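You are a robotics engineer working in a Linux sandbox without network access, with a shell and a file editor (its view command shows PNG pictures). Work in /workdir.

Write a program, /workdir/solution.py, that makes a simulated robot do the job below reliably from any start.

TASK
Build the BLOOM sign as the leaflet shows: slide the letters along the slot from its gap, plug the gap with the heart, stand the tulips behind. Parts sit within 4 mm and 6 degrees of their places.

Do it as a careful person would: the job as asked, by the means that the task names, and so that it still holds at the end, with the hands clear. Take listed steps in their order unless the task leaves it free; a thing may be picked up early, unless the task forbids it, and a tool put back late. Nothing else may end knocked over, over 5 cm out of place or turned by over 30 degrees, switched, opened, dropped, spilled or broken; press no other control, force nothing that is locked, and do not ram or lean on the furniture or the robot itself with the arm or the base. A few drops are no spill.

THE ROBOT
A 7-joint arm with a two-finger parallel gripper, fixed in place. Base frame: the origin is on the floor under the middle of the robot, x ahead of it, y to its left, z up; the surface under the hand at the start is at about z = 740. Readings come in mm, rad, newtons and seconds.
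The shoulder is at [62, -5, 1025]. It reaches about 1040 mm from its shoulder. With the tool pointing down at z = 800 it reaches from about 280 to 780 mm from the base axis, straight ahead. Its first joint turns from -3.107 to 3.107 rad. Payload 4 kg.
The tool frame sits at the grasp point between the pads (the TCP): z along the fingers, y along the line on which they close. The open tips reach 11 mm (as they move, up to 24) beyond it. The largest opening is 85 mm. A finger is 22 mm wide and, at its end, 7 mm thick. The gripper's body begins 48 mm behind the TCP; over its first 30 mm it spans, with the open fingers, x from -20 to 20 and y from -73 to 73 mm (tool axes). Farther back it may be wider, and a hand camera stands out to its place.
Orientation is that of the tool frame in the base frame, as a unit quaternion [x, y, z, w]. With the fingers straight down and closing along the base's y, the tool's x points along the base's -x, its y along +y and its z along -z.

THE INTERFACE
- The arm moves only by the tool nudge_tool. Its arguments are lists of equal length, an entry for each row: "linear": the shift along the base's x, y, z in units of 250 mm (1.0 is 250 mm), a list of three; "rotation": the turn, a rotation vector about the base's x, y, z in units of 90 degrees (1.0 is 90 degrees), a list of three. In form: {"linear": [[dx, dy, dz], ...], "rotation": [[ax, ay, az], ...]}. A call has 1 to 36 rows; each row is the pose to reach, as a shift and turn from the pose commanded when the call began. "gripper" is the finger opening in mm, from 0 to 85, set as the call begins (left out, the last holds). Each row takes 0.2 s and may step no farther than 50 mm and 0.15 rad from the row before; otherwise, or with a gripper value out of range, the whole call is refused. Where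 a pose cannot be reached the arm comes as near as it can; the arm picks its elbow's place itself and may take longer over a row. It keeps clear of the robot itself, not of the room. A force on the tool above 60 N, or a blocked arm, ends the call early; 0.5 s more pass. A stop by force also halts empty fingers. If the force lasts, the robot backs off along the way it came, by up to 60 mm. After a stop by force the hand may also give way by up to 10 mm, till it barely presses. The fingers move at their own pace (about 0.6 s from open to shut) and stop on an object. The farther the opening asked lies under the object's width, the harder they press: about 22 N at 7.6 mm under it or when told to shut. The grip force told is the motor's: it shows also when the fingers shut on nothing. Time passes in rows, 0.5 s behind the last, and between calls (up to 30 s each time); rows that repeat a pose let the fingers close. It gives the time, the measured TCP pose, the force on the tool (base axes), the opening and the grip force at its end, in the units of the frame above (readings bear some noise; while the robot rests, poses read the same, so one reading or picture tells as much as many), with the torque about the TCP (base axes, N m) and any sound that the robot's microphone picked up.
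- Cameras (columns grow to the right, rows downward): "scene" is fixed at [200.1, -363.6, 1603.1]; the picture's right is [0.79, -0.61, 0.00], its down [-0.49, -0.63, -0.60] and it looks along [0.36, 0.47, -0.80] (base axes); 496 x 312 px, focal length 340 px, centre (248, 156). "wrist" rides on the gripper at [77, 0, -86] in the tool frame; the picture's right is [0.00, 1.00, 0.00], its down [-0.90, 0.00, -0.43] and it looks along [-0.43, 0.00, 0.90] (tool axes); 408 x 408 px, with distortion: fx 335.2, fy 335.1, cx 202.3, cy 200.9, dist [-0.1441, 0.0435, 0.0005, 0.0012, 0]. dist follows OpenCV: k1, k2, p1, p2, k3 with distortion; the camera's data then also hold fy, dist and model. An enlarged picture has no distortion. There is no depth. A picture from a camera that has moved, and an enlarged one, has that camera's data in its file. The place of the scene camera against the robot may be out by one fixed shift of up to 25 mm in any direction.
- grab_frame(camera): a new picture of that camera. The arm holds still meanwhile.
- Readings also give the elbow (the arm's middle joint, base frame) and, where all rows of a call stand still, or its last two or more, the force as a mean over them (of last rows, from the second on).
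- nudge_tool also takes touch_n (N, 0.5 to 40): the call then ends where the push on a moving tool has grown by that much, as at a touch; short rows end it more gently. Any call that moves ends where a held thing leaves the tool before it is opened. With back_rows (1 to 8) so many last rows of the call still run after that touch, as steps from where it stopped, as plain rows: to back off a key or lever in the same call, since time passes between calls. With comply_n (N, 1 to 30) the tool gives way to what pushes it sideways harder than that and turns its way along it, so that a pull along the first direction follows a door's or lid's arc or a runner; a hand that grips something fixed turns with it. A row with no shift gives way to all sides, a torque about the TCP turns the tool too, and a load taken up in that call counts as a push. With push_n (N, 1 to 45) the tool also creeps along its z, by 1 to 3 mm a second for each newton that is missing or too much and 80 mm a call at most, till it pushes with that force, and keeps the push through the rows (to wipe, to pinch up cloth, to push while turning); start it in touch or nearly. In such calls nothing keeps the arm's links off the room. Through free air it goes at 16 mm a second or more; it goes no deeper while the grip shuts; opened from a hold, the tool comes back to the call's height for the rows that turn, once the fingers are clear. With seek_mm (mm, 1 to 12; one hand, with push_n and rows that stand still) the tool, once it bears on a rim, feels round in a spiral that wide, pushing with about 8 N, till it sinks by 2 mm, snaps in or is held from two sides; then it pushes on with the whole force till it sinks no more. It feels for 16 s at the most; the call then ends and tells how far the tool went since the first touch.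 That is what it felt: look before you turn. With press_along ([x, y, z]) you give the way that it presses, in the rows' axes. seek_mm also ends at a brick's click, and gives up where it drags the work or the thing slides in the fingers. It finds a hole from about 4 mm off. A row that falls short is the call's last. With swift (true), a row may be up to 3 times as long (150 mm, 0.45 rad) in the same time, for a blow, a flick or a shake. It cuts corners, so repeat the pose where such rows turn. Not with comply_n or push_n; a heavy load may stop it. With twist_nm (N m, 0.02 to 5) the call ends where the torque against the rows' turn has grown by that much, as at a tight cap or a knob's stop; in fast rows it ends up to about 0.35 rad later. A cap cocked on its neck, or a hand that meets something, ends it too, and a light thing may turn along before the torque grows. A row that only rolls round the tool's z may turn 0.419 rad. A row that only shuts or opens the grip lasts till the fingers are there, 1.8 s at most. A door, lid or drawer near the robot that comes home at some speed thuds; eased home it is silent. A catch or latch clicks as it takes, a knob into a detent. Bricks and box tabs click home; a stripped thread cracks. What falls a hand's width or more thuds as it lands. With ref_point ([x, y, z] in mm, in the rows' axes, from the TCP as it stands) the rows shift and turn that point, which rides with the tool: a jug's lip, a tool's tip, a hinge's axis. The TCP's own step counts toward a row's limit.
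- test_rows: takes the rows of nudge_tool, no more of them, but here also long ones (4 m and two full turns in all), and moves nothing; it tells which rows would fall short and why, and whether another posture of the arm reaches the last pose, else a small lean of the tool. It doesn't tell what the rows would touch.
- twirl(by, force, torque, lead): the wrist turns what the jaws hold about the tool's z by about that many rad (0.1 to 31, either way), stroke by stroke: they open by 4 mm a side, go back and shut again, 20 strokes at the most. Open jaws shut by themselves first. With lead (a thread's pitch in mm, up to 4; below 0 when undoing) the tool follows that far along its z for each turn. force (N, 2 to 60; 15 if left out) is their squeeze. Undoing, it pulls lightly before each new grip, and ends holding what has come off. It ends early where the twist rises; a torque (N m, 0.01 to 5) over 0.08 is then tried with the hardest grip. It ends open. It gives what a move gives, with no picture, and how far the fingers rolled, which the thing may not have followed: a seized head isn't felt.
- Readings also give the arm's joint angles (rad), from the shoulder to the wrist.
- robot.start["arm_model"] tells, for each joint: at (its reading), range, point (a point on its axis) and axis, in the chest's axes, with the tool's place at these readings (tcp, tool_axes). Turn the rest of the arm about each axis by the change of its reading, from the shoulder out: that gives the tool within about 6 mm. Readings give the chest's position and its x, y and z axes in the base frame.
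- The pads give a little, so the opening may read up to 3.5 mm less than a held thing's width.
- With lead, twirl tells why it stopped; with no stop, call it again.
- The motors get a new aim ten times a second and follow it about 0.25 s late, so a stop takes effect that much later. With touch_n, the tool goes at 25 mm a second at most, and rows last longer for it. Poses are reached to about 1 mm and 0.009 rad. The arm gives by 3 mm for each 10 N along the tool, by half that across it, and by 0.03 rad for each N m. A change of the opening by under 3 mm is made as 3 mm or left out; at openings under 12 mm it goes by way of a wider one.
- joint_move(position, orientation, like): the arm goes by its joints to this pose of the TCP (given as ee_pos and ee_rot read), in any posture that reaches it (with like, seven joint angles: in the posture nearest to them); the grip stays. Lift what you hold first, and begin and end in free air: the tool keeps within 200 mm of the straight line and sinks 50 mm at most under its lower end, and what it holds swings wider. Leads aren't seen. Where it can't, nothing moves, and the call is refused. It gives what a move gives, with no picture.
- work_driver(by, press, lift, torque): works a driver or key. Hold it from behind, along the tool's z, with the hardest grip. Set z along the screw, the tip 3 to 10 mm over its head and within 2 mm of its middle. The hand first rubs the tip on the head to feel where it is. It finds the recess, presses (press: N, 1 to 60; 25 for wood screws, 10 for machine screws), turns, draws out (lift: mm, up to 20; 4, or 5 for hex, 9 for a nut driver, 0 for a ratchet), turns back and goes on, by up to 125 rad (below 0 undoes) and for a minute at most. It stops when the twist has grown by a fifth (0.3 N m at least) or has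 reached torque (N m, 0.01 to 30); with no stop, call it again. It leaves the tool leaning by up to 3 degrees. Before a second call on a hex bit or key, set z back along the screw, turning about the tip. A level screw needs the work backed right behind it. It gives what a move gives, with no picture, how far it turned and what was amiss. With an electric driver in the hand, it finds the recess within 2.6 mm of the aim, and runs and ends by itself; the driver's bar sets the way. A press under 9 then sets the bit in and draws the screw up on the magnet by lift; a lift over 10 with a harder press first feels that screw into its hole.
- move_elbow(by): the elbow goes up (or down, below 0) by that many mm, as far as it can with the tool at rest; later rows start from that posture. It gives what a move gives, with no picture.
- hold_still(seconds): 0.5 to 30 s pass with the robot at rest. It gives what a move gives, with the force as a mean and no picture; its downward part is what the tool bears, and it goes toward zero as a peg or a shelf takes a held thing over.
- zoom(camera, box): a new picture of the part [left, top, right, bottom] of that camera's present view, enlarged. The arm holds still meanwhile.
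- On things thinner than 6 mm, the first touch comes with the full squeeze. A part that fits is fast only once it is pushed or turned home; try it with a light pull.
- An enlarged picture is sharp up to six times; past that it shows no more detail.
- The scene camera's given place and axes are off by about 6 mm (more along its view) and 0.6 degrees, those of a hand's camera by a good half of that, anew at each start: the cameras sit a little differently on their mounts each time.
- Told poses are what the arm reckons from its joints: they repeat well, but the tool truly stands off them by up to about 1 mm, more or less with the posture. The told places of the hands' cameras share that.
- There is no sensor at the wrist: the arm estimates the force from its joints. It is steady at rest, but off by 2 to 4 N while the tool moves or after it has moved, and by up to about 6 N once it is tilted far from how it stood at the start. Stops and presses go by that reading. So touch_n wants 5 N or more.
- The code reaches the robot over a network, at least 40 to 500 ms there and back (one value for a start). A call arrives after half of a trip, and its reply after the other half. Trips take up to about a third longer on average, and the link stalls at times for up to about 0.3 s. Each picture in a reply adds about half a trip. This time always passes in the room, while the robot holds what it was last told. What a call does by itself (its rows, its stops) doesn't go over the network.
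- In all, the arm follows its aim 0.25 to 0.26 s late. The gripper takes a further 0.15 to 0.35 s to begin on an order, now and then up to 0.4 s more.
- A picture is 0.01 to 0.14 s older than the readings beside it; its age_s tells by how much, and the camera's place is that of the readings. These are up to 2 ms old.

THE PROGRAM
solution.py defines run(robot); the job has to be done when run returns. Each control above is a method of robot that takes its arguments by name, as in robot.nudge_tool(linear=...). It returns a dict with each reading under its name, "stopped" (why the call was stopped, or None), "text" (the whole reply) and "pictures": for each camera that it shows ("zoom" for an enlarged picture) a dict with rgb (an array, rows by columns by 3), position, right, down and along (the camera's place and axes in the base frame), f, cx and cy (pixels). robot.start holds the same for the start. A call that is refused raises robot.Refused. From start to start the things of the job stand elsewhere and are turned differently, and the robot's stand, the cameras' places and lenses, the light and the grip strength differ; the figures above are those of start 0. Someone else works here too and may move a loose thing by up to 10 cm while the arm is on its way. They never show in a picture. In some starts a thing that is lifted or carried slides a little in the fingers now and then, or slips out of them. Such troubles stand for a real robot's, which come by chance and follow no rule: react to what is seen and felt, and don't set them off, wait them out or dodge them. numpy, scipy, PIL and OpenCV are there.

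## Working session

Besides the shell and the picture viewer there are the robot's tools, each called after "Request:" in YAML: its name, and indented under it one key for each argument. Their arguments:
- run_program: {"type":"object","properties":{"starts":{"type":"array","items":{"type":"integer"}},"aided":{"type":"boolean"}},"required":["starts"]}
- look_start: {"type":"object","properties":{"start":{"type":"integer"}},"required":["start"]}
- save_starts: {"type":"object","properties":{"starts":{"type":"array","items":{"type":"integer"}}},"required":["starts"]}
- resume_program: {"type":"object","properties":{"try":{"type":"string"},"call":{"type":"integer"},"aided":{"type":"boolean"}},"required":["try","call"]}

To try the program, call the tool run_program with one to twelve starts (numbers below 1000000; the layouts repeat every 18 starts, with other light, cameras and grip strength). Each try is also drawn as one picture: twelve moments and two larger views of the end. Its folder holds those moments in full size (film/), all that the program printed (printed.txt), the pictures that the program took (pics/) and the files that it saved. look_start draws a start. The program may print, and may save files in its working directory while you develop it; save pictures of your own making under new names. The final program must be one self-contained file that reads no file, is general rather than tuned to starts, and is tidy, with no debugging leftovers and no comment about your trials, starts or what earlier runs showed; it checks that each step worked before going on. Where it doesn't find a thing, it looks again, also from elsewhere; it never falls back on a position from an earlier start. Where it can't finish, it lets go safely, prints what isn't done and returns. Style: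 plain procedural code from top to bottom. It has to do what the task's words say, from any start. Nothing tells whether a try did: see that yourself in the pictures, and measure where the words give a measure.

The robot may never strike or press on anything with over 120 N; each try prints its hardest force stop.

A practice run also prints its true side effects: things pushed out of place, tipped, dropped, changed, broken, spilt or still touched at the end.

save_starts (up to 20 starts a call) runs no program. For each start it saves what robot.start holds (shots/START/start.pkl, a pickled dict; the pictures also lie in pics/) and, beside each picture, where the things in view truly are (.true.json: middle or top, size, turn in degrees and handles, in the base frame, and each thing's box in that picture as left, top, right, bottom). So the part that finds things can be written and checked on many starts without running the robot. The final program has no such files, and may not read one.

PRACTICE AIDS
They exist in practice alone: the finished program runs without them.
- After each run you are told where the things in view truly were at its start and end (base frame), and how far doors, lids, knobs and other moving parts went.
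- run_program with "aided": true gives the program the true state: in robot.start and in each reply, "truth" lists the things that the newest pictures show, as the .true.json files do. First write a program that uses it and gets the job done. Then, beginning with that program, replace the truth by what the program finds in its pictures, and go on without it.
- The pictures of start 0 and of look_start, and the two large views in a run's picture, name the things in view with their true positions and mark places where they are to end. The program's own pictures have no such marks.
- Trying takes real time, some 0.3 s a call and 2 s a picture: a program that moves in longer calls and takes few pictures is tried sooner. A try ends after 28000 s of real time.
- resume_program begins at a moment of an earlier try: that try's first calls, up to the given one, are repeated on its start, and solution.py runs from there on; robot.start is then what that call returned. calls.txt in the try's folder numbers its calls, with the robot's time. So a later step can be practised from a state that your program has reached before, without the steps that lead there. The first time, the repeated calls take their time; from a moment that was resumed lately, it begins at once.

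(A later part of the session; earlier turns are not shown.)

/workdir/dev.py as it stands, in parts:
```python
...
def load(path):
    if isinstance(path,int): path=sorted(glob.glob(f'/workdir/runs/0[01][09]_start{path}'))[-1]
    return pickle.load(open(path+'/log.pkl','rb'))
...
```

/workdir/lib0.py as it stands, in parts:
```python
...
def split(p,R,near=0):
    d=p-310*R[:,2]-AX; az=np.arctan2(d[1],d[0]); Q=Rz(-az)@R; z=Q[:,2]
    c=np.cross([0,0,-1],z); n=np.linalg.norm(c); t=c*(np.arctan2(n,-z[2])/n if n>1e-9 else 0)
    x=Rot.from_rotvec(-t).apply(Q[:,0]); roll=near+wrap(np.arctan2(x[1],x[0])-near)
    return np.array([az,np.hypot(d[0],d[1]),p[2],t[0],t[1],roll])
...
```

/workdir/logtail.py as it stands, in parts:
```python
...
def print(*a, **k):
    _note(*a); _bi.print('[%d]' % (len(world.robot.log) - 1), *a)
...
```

View /workdir/v/sheet_152a.png

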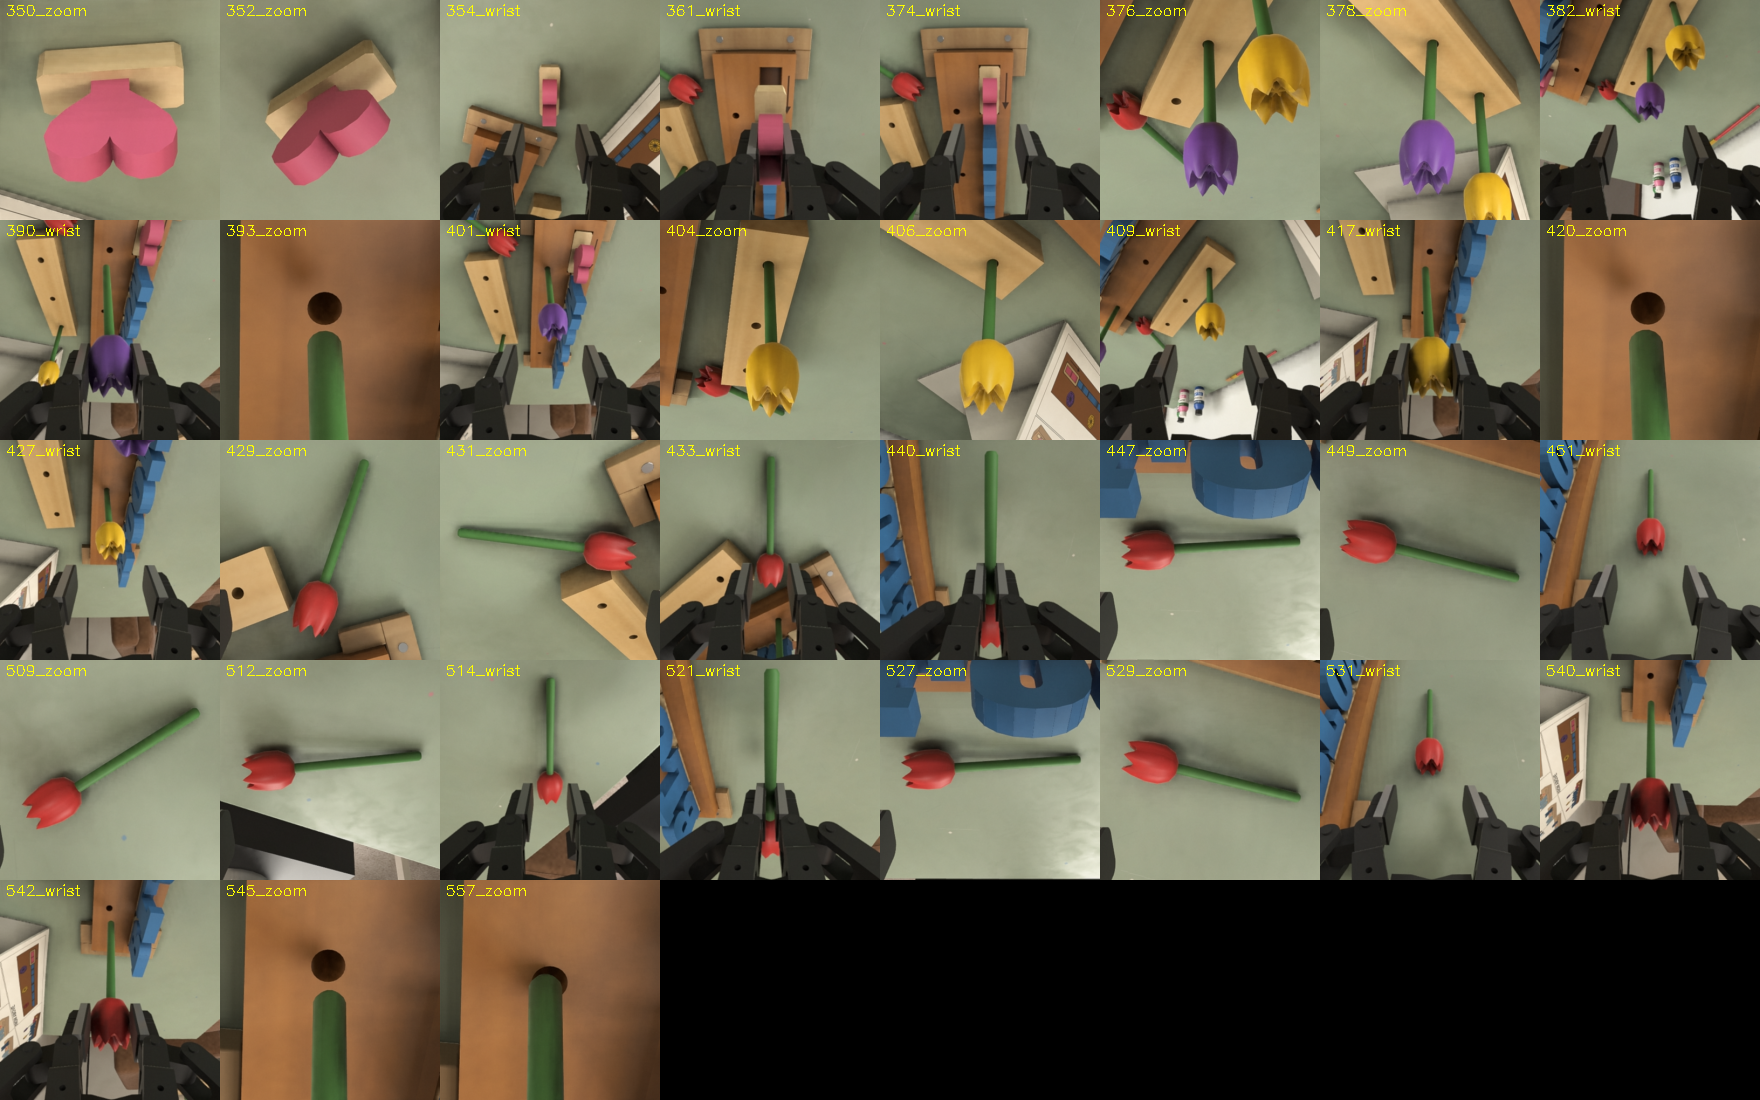

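View /workdir/v/sheet_152b.png

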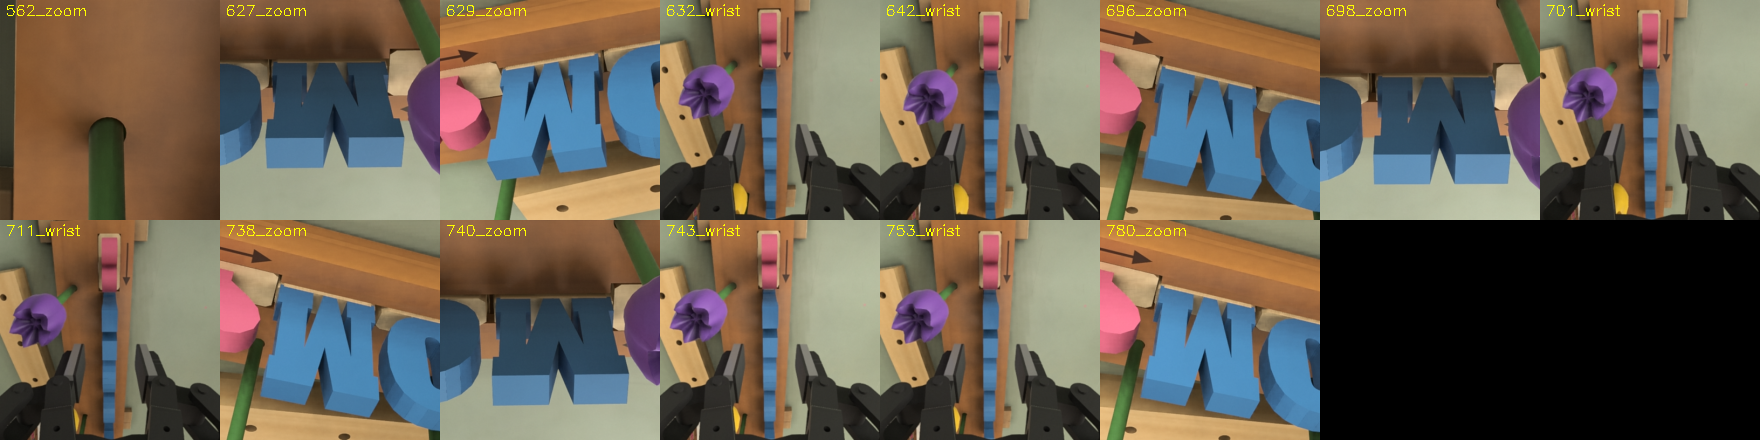

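```bash
cd /workdir; ls runs/034_start152/pics | grep png | awk -F_ '$1>=480 && $1<=630' | tr '\n' ' '; echo; sed -n '490,540p' runs/034_start152/calls.txt | tr '\n' ';'; echo; grep -n "^def " solution.py | tail -n 50
```

```text
481_wrist.png 483_wrist.png 485_wrist.png 487_wrist.png 489_wrist.png 491_wrist.png 493_wrist.png 495_wrist.png 497_wrist.png 499_wrist.png 501_wrist.png 503_wrist.png 505_wrist.png 507_wrist.png 509_zoom.png 512_zoom.png 514_wrist.png 521_wrist.png 527_zoom.png 529_zoom.png 531_wrist.png 540_wrist.png 542_wrist.png 545_zoom.png 557_zoom.png 562_zoom.png 577_wrist.png 579_wrist.png 581_wrist.png 584_wrist.png 586_wrist.png 588_wrist.png 590_wrist.png 592_wrist.png 594_wrist.png 596_wrist.png 598_wrist.png 600_wrist.png 602_wrist.png 604_wrist.png 606_wrist.png 608_wrist.png 610_wrist.png 612_wrist.png 614_wrist.png 616_wrist.png 618_wrist.png 621_wrist.png 623_wrist.png 625_wrist.png 627_zoom.png 629_zoom.png 
490 1184.7 s nudge_tool;491 1185.5 s nudge_tool;492 1185.7 s grab_frame;493 1187.3 s nudge_tool;494 1187.5 s grab_frame;495 1188.9 s nudge_tool;496 1190.0 s nudge_tool;497 1190.2 s zoom;498 1191.2 s nudge_tool;499 1192.1 s nudge_tool;500 1193.0 s nudge_tool;501 1193.9 s nudge_tool;502 1194.8 s nudge_tool;503 1195.7 s nudge_tool;504 1196.5 s nudge_tool;505 1197.4 s nudge_tool;506 1198.3 s nudge_tool;507 1200.1 s nudge_tool;508 1201.0 s nudge_tool;509 1201.2 s zoom;510 1202.1 s nudge_tool;511 1203.0 s nudge_tool;512 1204.8 s nudge_tool;513 1205.8 s nudge_tool;514 1205.9 s zoom;515 1206.9 s nudge_tool;516 1207.9 s nudge_tool;517 1208.8 s nudge_tool;518 1209.7 s nudge_tool;519 1210.7 s nudge_tool;520 1211.7 s nudge_tool;521 1212.6 s nudge_tool;522 1213.5 s nudge_tool;523 1214.3 s nudge_tool;524 1216.4 s nudge_tool;525 1217.7 s nudge_tool;526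 1219.2 s nudge_tool;527 1220.5 s move_elbow;528 1227.7 s nudge_tool;529 1227.9 s grab_frame;530 1230.0 s nudge_tool;531 1230.2 s grab_frame;532 1232.4 s nudge_tool;533 1232.6 s grab_frame;534 1234.8 s nudge_tool;535 1234.9 s grab_frame;536 1237.1 s nudge_tool;537 1237.3 s grab_frame;538 1239.5 s nudge_tool;539 1239.7 s grab_frame;540 1241.8 s nudge_tool;
1099:def make_grip(point, axes, depth, width, spare, cost, final=False):
1106:def block_grips(shape):
1122:def tulip_grips():
1139:def grips_of(shape):
1143:def upturned(frame):
1149:def rolls(frame, step=10):
1153:def effort(tools, grip, boxes):
1178:def in_sight(eyes, target, boxes):
1184:def cheapest(tools, costs):
1188:def pick_up_option(part, grip, boxes):
1198:def put_in_option(part, home, grip, boxes):
1213:def bareness(spot):
1219:def parking_places(shape, rests, boxes):
1232:def plan(part, home):
1253:def plan_drag(part):
1292:def holding():
1296:def check_hold():
1301:def held_pose():
1305:def ways_of(part):
1311:def between_pads(frame, grip):
1319:def take_hold(part, grip, tool, views):
1345:def lift():
1352:def sight_load():
1382:def tool_for(frame):
1387:def can_put(frame):
1391:def hover_over(frame, height):
1405:def let_go():
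1412:def set_down(frame):
1423:def drag_clear(part):
1435:def lower_into(goal, depth):
1447:def feel_into(goal, force):
1454:def sight_tip(view):
1464:def drop_in(tool):
1476:def slide_home(home):
1491:def plant(tool, home):
1516:def confirm(part, home):
1530:def at_home(part, home):
1539:def in_slot(part):
1544:def work_on(part, home, only_park=False):
1580:def open_places():
1584:def loose(name):
1591:def free_hemmed_in_tulips():
1605:def difficulty(option):
1611:def next_step():
1619:def free_the_hand():
1639:def start_world(robot):
1648:def check_sign():
1657:def out_of_time():
1661:def build():
1675:def run(robot):
```

View /workdir/runs/034_start152/film.png

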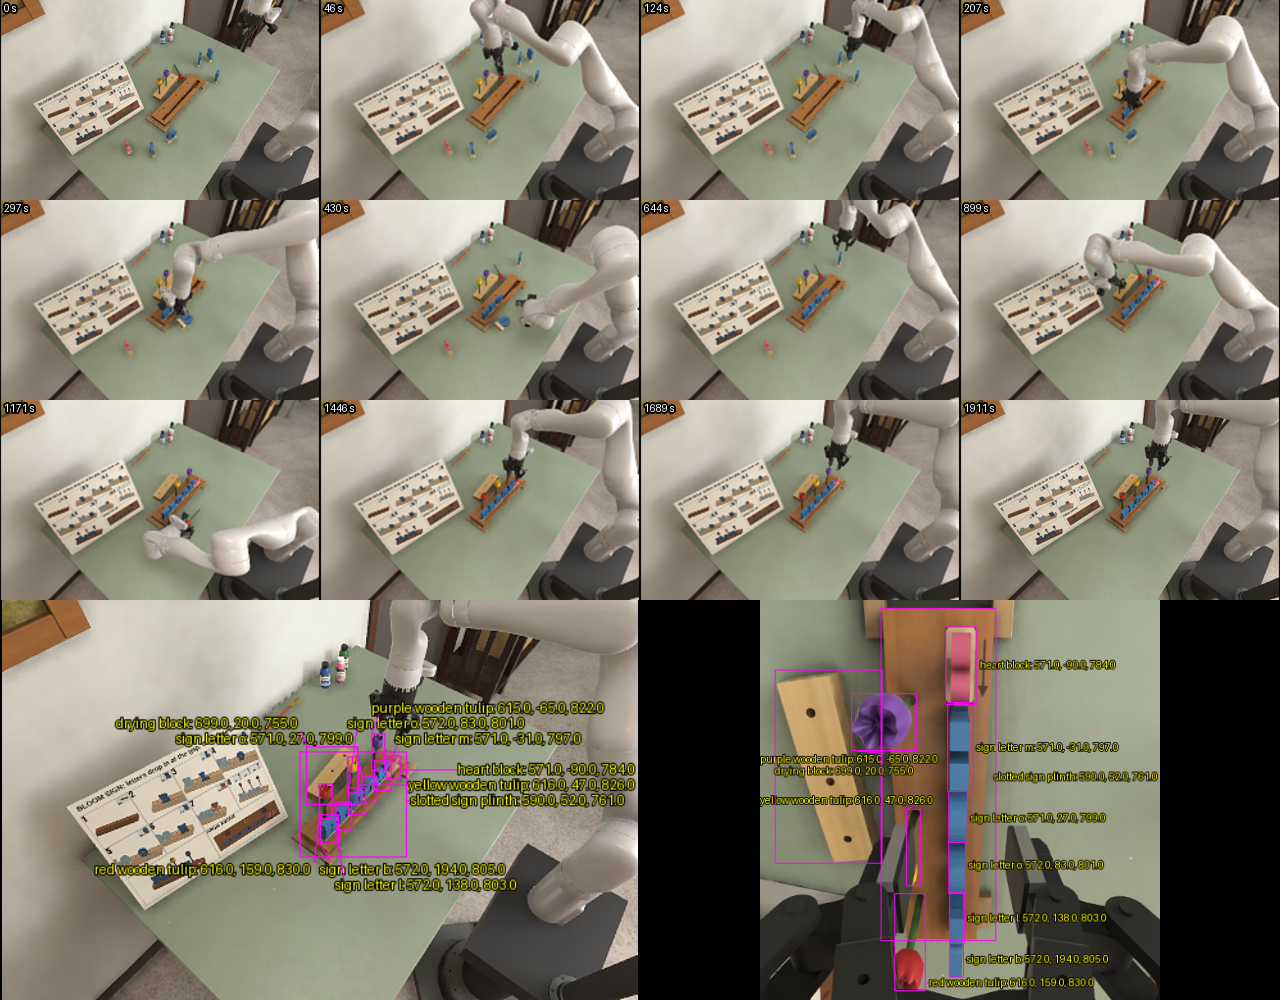

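```bash
cd /workdir; sed -n '1435,1545p;1640,1689p' solution.py; python - <<'E'
import cv2,numpy as np,json,glob
d='runs/034_start152/pics/'
fs=sorted(glob.glob(d+'*_wrist.png'))
P={int(f.split('/')[-1][:3]):np.array(json.load(open(f[:-4]+'.json'))['position']) for f in fs}
for a in P:
    if 455<=a<=507:
        b=min((k for k in P if 577<=k<=625),key=lambda k:np.linalg.norm(P[k]-P[a]))
        print(a,b,P[a].round(),np.linalg.norm(P[a]-P[b]).round(1))
E
```

```text
def lower_into(goal, depth):
    """Lowers the held part to the goal, which lies so deep in the plinth. Returns how far it stays short."""
    move(shifted(tool_for(goal), (depth + 9) * UP), 15)
    for height in np.linspace(6, 3, 8):
        move_by((goal[:3, 3] + (depth + height) * UP - held_pose()[:3, 3]) * (0.6, 0.6, 1))
        if np.linalg.norm((goal - held_pose())[:2, 3]) < 0.4:
            break
    move_by((goal[2, 3] - 6 - held_pose()[2, 3]) * UP, 5, touch_n=6)
    check_hold()
    return held_pose()[2, 3] - goal[2, 3]


def feel_into(goal, force):
    """Lets the arm feel for the opening from the rim. Returns how far the part stays short."""
    follow([tool_pose()], push_n=force, seek_mm=3.0, press_along=[0, 0, -1])
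    check_hold()
    return held_pose()[2, 3] - goal[2, 3]


def sight_tip(view):
    """Measures where the held tulip's tip is, in an enlarged picture that has the plinth's wood behind it."""
    pixel, view.range = project(view, held_pose()[:3, 3])
    view.free = cv2.circle(0 * view.free, pixel.astype(int), int(10 * view.focal[0] / view.range), 1, -1)
    red, green, _ = cv2.split(view.rgb * world.gains)
    view.masks = {"green": (green > 0.9 * red).astype(np.float32)}
    frame = refine([view], world.held.shape, held_pose(), tulip_ways(held_pose())[3:], 1.5, 0.05)[1]
    world.in_hand = np.linalg.inv(tool_pose()) @ frame


def drop_in(tool):
    """Takes the held letter or heart down through the gap to the floor of the slot."""
    goal = world.plinth @ GAP @ pose(axes=turn("z", 180 * (in_plinth(tool @ world.in_hand)[0, 0] < 0)))
    for _ in range(3):
        if not hover_over(goal, SLOT_DEPTH + 30 + SLIP) or (world.in_hand @ world.grip.tool)[:3, :3].trace() < 2.85:
            raise Setback(f"the {world.held.name} has swung too far in the fingers")
        if lower_into(goal, SLOT_DEPTH) < 7 or feel_into(goal, 14) < 7:
            return
        move_by(25 * UP, 15)
    raise Setback(f"the {world.held.name} does not go into the gap")


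def slide_home(home):
    """Slides the held letter along the slot till it meets the end or the letter before it."""
    along = world.plinth[:3, 0]
    for _ in range(3):
        set_fingers(THICKNESS + 12)
        set_fingers(0)
        check_hold()
        left = in_plinth(held_pose())[0, 3] - home[0, 3]
        if left < 12 or move_by(-along * (left - 10), 20, touch_n=12):
            move_by(-along * (in_plinth(held_pose())[0, 3] - home[0, 3] + 8), 4, touch_n=7)
            if in_plinth(held_pose())[0, 3] - home[0, 3] < 5:
                return
    raise Setback(f"the {world.held.name} sticks in the slot")


def plant(tool, home):
    """Stands the held tulip in its hole, steering the tip of its stem by the wrist camera."""
    home = home @ pose(axes=turn("z", heading(in_plinth(tool @ world.in_hand)[:3, 0])))

    def look_at_tip():
        return look_closely(np.array([held_pose()[:3, 3], apply(world.plinth @ home, HOLE_DEPTH * UP)]), 25)

    for _ in range(3):
        if not hover_over(world.plinth @ home, HOLE_DEPTH + 40):
            break
        move_by(-20 * UP, 15)
        view = look_at_tip()
        update_plinth([view])
        for _ in range(4):
            sight_tip(view)
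            short = lower_into(world.plinth @ home, HOLE_DEPTH)
            if short < 4:
                return
            if short > HOLE_DEPTH - 4:
                world.in_hand = world.in_hand @ pose((0, 0, world.plinth[2, 3] - held_pose()[2, 3]))
            move_by((world.plinth[2, 3] + 4 - held_pose()[2, 3]) * UP)
            view = look_at_tip()
    raise Setback(f"the {world.held.name} tulip does not go into its hole")


def confirm(part, home):
    """Sees from above that a part that was just let go stands at its home."""
    view = look()
    update_plinth([view])
    hide_others([view], part)
    shape, frame = only(part.shape), world.plinth @ home
    frame = pose(frame[:3, 3], frame[:3, :3] @ turn("z", 180 * (in_plinth(part.pose)[0, 0] < 0)))
    part.pose = refine(showing([view], apply(frame, shape.middle)), shape, frame, SLIDING[:2], 2.0)[1]
    limit = 7.0 if part.shape.kind == "tulip" else 3.0
    if not filled([view], shape, part.pose) or np.linalg.norm((part.pose - frame)[:3, 3]) > limit:
        raise Setback(f"the {part.name} does not stand at its place")
    part.pose, part.placed, part.home, world.setbacks = frame, True, home, 0


def at_home(part, home):
    """Whether a part's measured pose is that of its home."""
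    frame = np.linalg.inv(home) @ in_plinth(part.pose)
    if part.shape.kind == "tulip":
        return np.linalg.norm(frame[:2, 3]) < 4 and abs(frame[2, 3]) < 3 and frame[2, 2] > 0.995
    facing = abs(frame[0, 0]) if part.name in ("O", "heart") else frame[0, 0]
    return np.linalg.norm(frame[:3, 3]) < 2.5 and facing > 0.995 and frame[2, 2] > 0.995


def in_slot(part):
    x, y, z = in_plinth(part.pose)[:3, 3]
    return part.name in WORD and abs(x) < GAP_X + 8 and abs(y - SLOT_Y) < 4 and z < -SLOT_DEPTH / 2


def work_on(part, home, only_park=False):
    """One pick and place that brings a part to its home or nearer to it."""
    joints = np.array(robot.start["arm_model"]["point"])
    world.robot, world.reading = robot, robot.start
    world.shoulder = np.array(robot.start["chest position"]) + (joints[0, 0], joints[0, 1], joints[1, 2])
    world.table, world.camera_fix, world.held, world.overview = TABLE_GUESS, np.eye(4), None, None
    world.parts = [SimpleNamespace(name=name, shape=SHAPES[name], pose=None, placed=False) for name, _ in HOMES]
    world.failed_grips, world.drags, world.setbacks = [], [], 0


def check_sign():
    """Withdraws the hand and sees that every part is still in its place."""
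    view = look_from_above(bearing(world.plinth[:3, 3]), 450, 33)
    for part in world.parts:
        part.placed = filled([view], part.shape, part.pose, 0.6 - lenience())
    if open_places():
        raise Setback("the sign is not whole")


def out_of_time():
    return world.reading["time_s"] > TIME_LIMIT


def build():
    """Looks over the table and does what is left of the job."""
    free_the_hand()
    untwist_arm()
    world.reading = world.robot.move_elbow(by=300)
    take_stock(survey_pictures(bearing(world.plinth[:3, 3])) if world.overview else find_sign())
    free_hemmed_in_tulips()
    while open_places():
        if out_of_time():
            raise Setback("the work does not get on")
        next_step()
    check_sign()


def run(robot):
    start_world(robot)
    while world.setbacks < PATIENCE and not out_of_time():
        try:
            build()
            print("The sign is built.")
            return
        except (Setback, robot.Refused) as setback:
            print("Setback:", setback)
            world.setbacks += 1
    try:
        free_the_hand()
    except (Setback, robot.Refused) as setback:
        print("Setback:", setback)
    print("Not done:", ", ".join(name for name, _ in open_places()) or "the last check")
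460 577 [ 334.  358. 1150.] 0.8
462 579 [ 455.  215. 1150.] 1.5
464 581 [ 506.   37. 1150.] 1.6
466 584 [ 484. -150. 1150.] 0.8
468 586 [ 387. -308. 1149.] 1.8
470 588 [ 546. -415. 1150.] 1.8
472 590 [ 651. -243. 1150.] 2.2
474 592 [ 697.  -50. 1150.] 0.6
477 594 [ 682.  150. 1150.] 1.7
479 596 [ 604.  335. 1150.] 1.3
481 598 [ 475.  487. 1150.] 1.7
483 600 [ 440.  575. 1150.] 1.3
485 602 [ 585.  448. 1150.] 1.1
487 604 [ 696.  265. 1150.] 1.4
489 606 [ 746.   55. 1150.] 1.1
491 608 [ 730. -160. 1150.] 1.3
493 610 [ 649. -360. 1150.] 1.9
495 612 [ 525. -508. 1149.] 1.8
497 614 [ 379. -301. 1150.] 1.6
499 616 [ 460. -182. 1150.] 0.9
501 618 [ 498.  -42. 1150.] 0.8
503 621 [ 485.  111. 1150.] 1.5
505 623 [ 426.  243. 1149.] 0.6
507 625 [ 327.  349. 1150.] 0.5
```

```bash
cd /workdir; python - <<'E'
import cv2,numpy as np
d='runs/034_start152/pics/'
rows=[]
for ks in ((464,489,503),(581,606,621)):
    r=[]
    for k in ks:
        im=cv2.resize(cv2.imread(d+f'{k}_wrist.png'),(612,612),interpolation=cv2.INTER_CUBIC); cv2.putText(im,str(k),(5,25),0,.8,(0,255,255),2); r.append(im)
    rows.append(np.hstack(r))
cv2.imwrite('v/ba152.png',np.vstack(rows))
E
```

```text
(no output)
```

View /workdir/v/ba152.png

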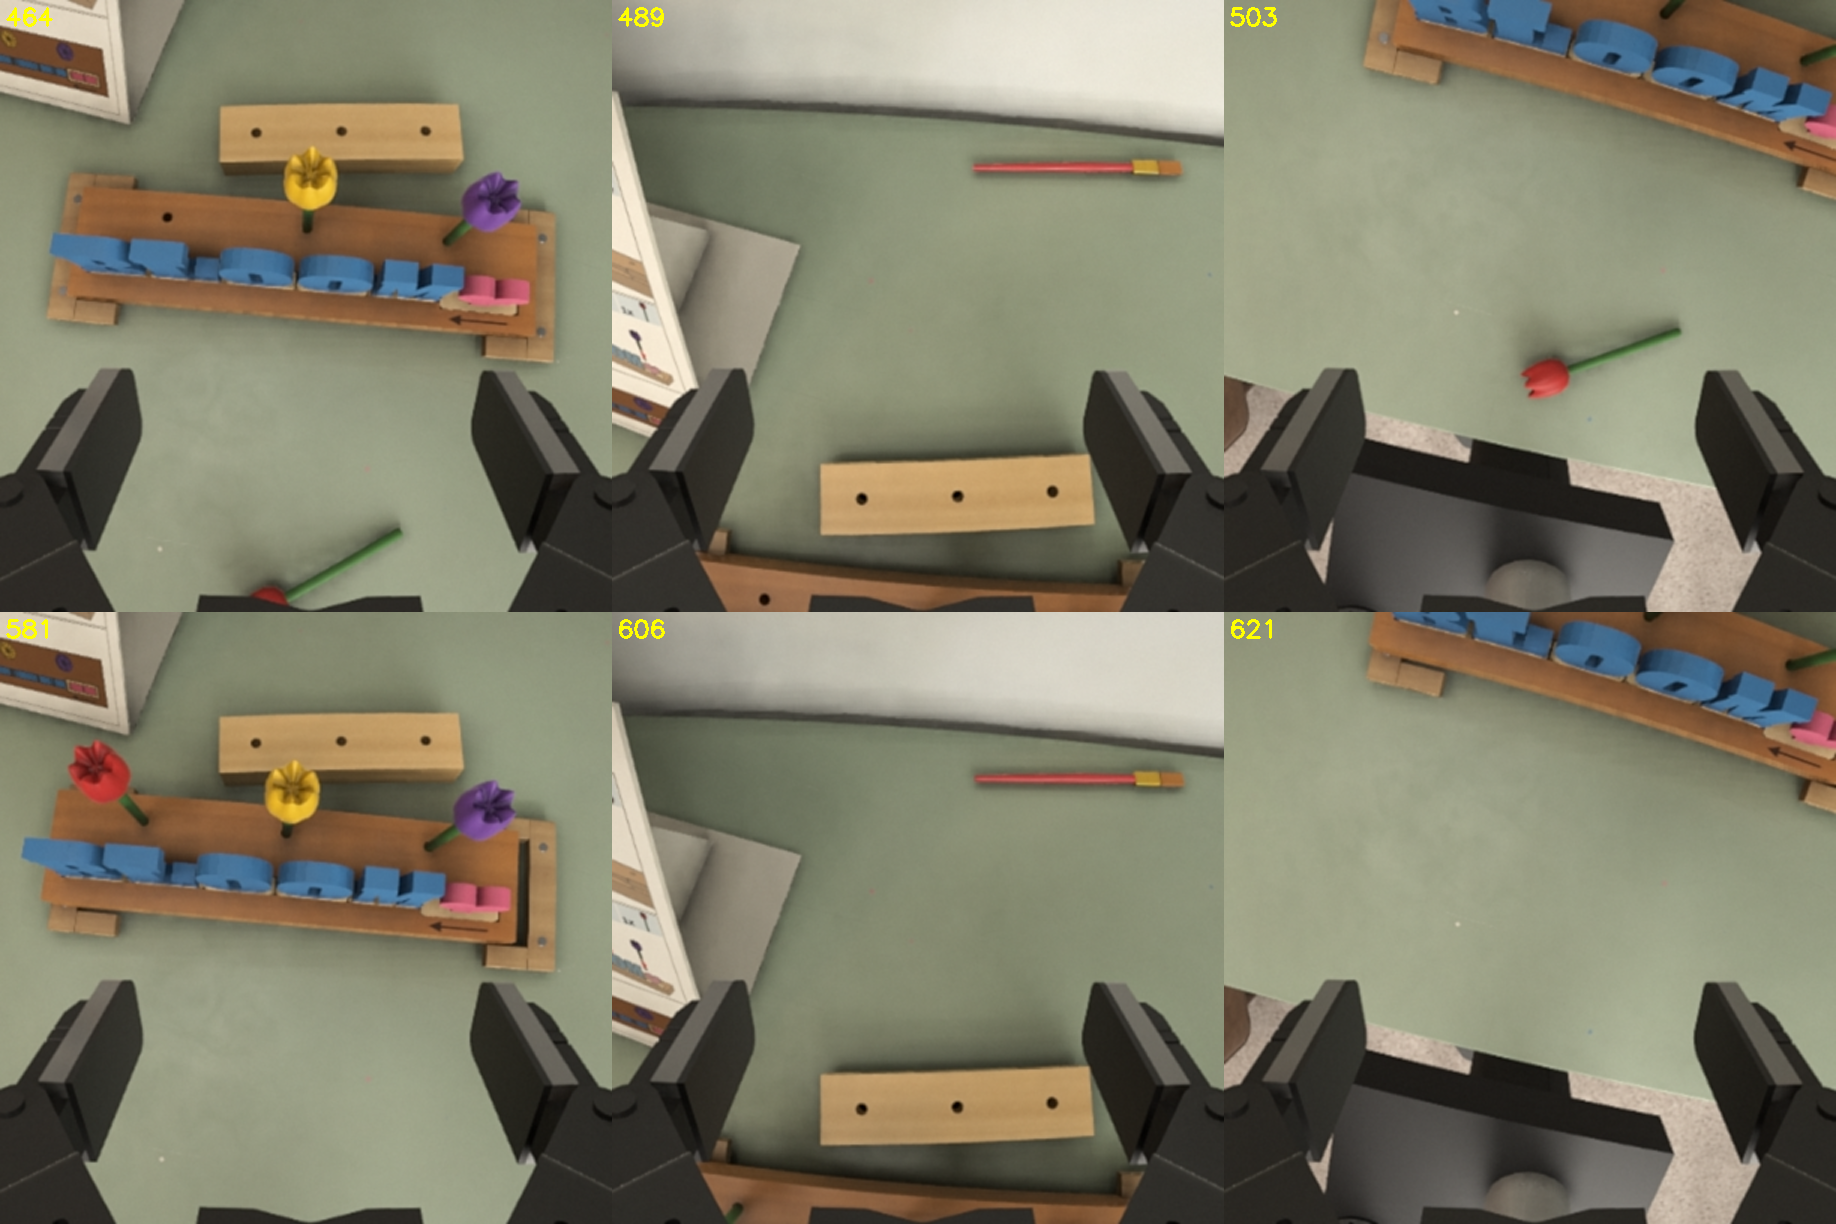

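```bash
cd /workdir; python - <<'E'
import cv2,numpy as np,json
d='runs/034_start152/pics/'
r=[]
for k in (545,557,562):
    j=json.load(open(d+f'{k}_zoom.json'))
    print(k,np.round(j['position'],1),np.round(j['along'],3),round(j['f'],1),j['cx'],j['cy'])
    im=cv2.resize(cv2.imread(d+f'{k}_zoom.png'),(560,560),interpolation=cv2.INTER_CUBIC); cv2.putText(im,str(k),(5,25),0,.8,(0,255,255),2); r.append(im)
cv2.imwrite('v/tip152.png',np.hstack(r))
E
cmp solution.py keep/v27_clean.py && echo unchanged
```

```text
545 [625.2  41.  971.7] [-0.071  0.776 -0.626] 1597.3 186.1 816.3
557 [626.   41.1 955.5] [-0.072  0.783 -0.618] 1602.4 181.1 803.0
562 [625.1  37.8 949.5] [-0.078  0.794 -0.602] 1602.4 191.0 803.0
unchanged
```

View /workdir/v/tip152.png

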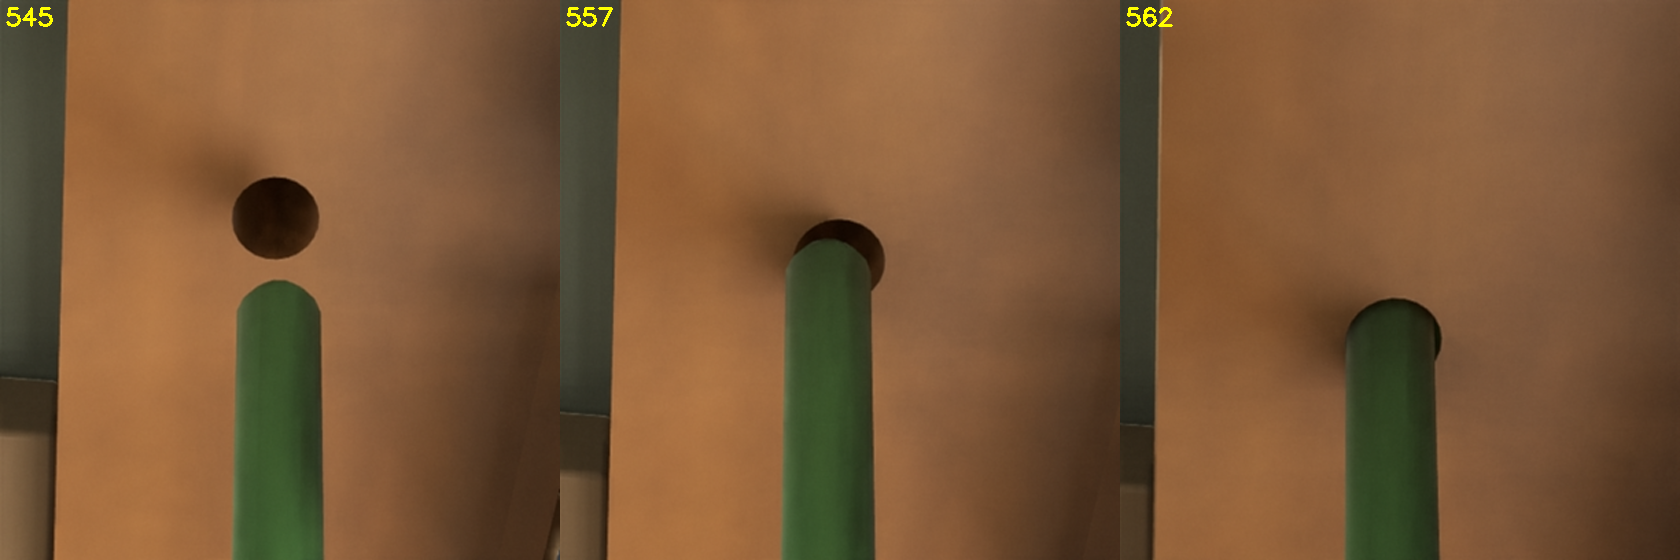

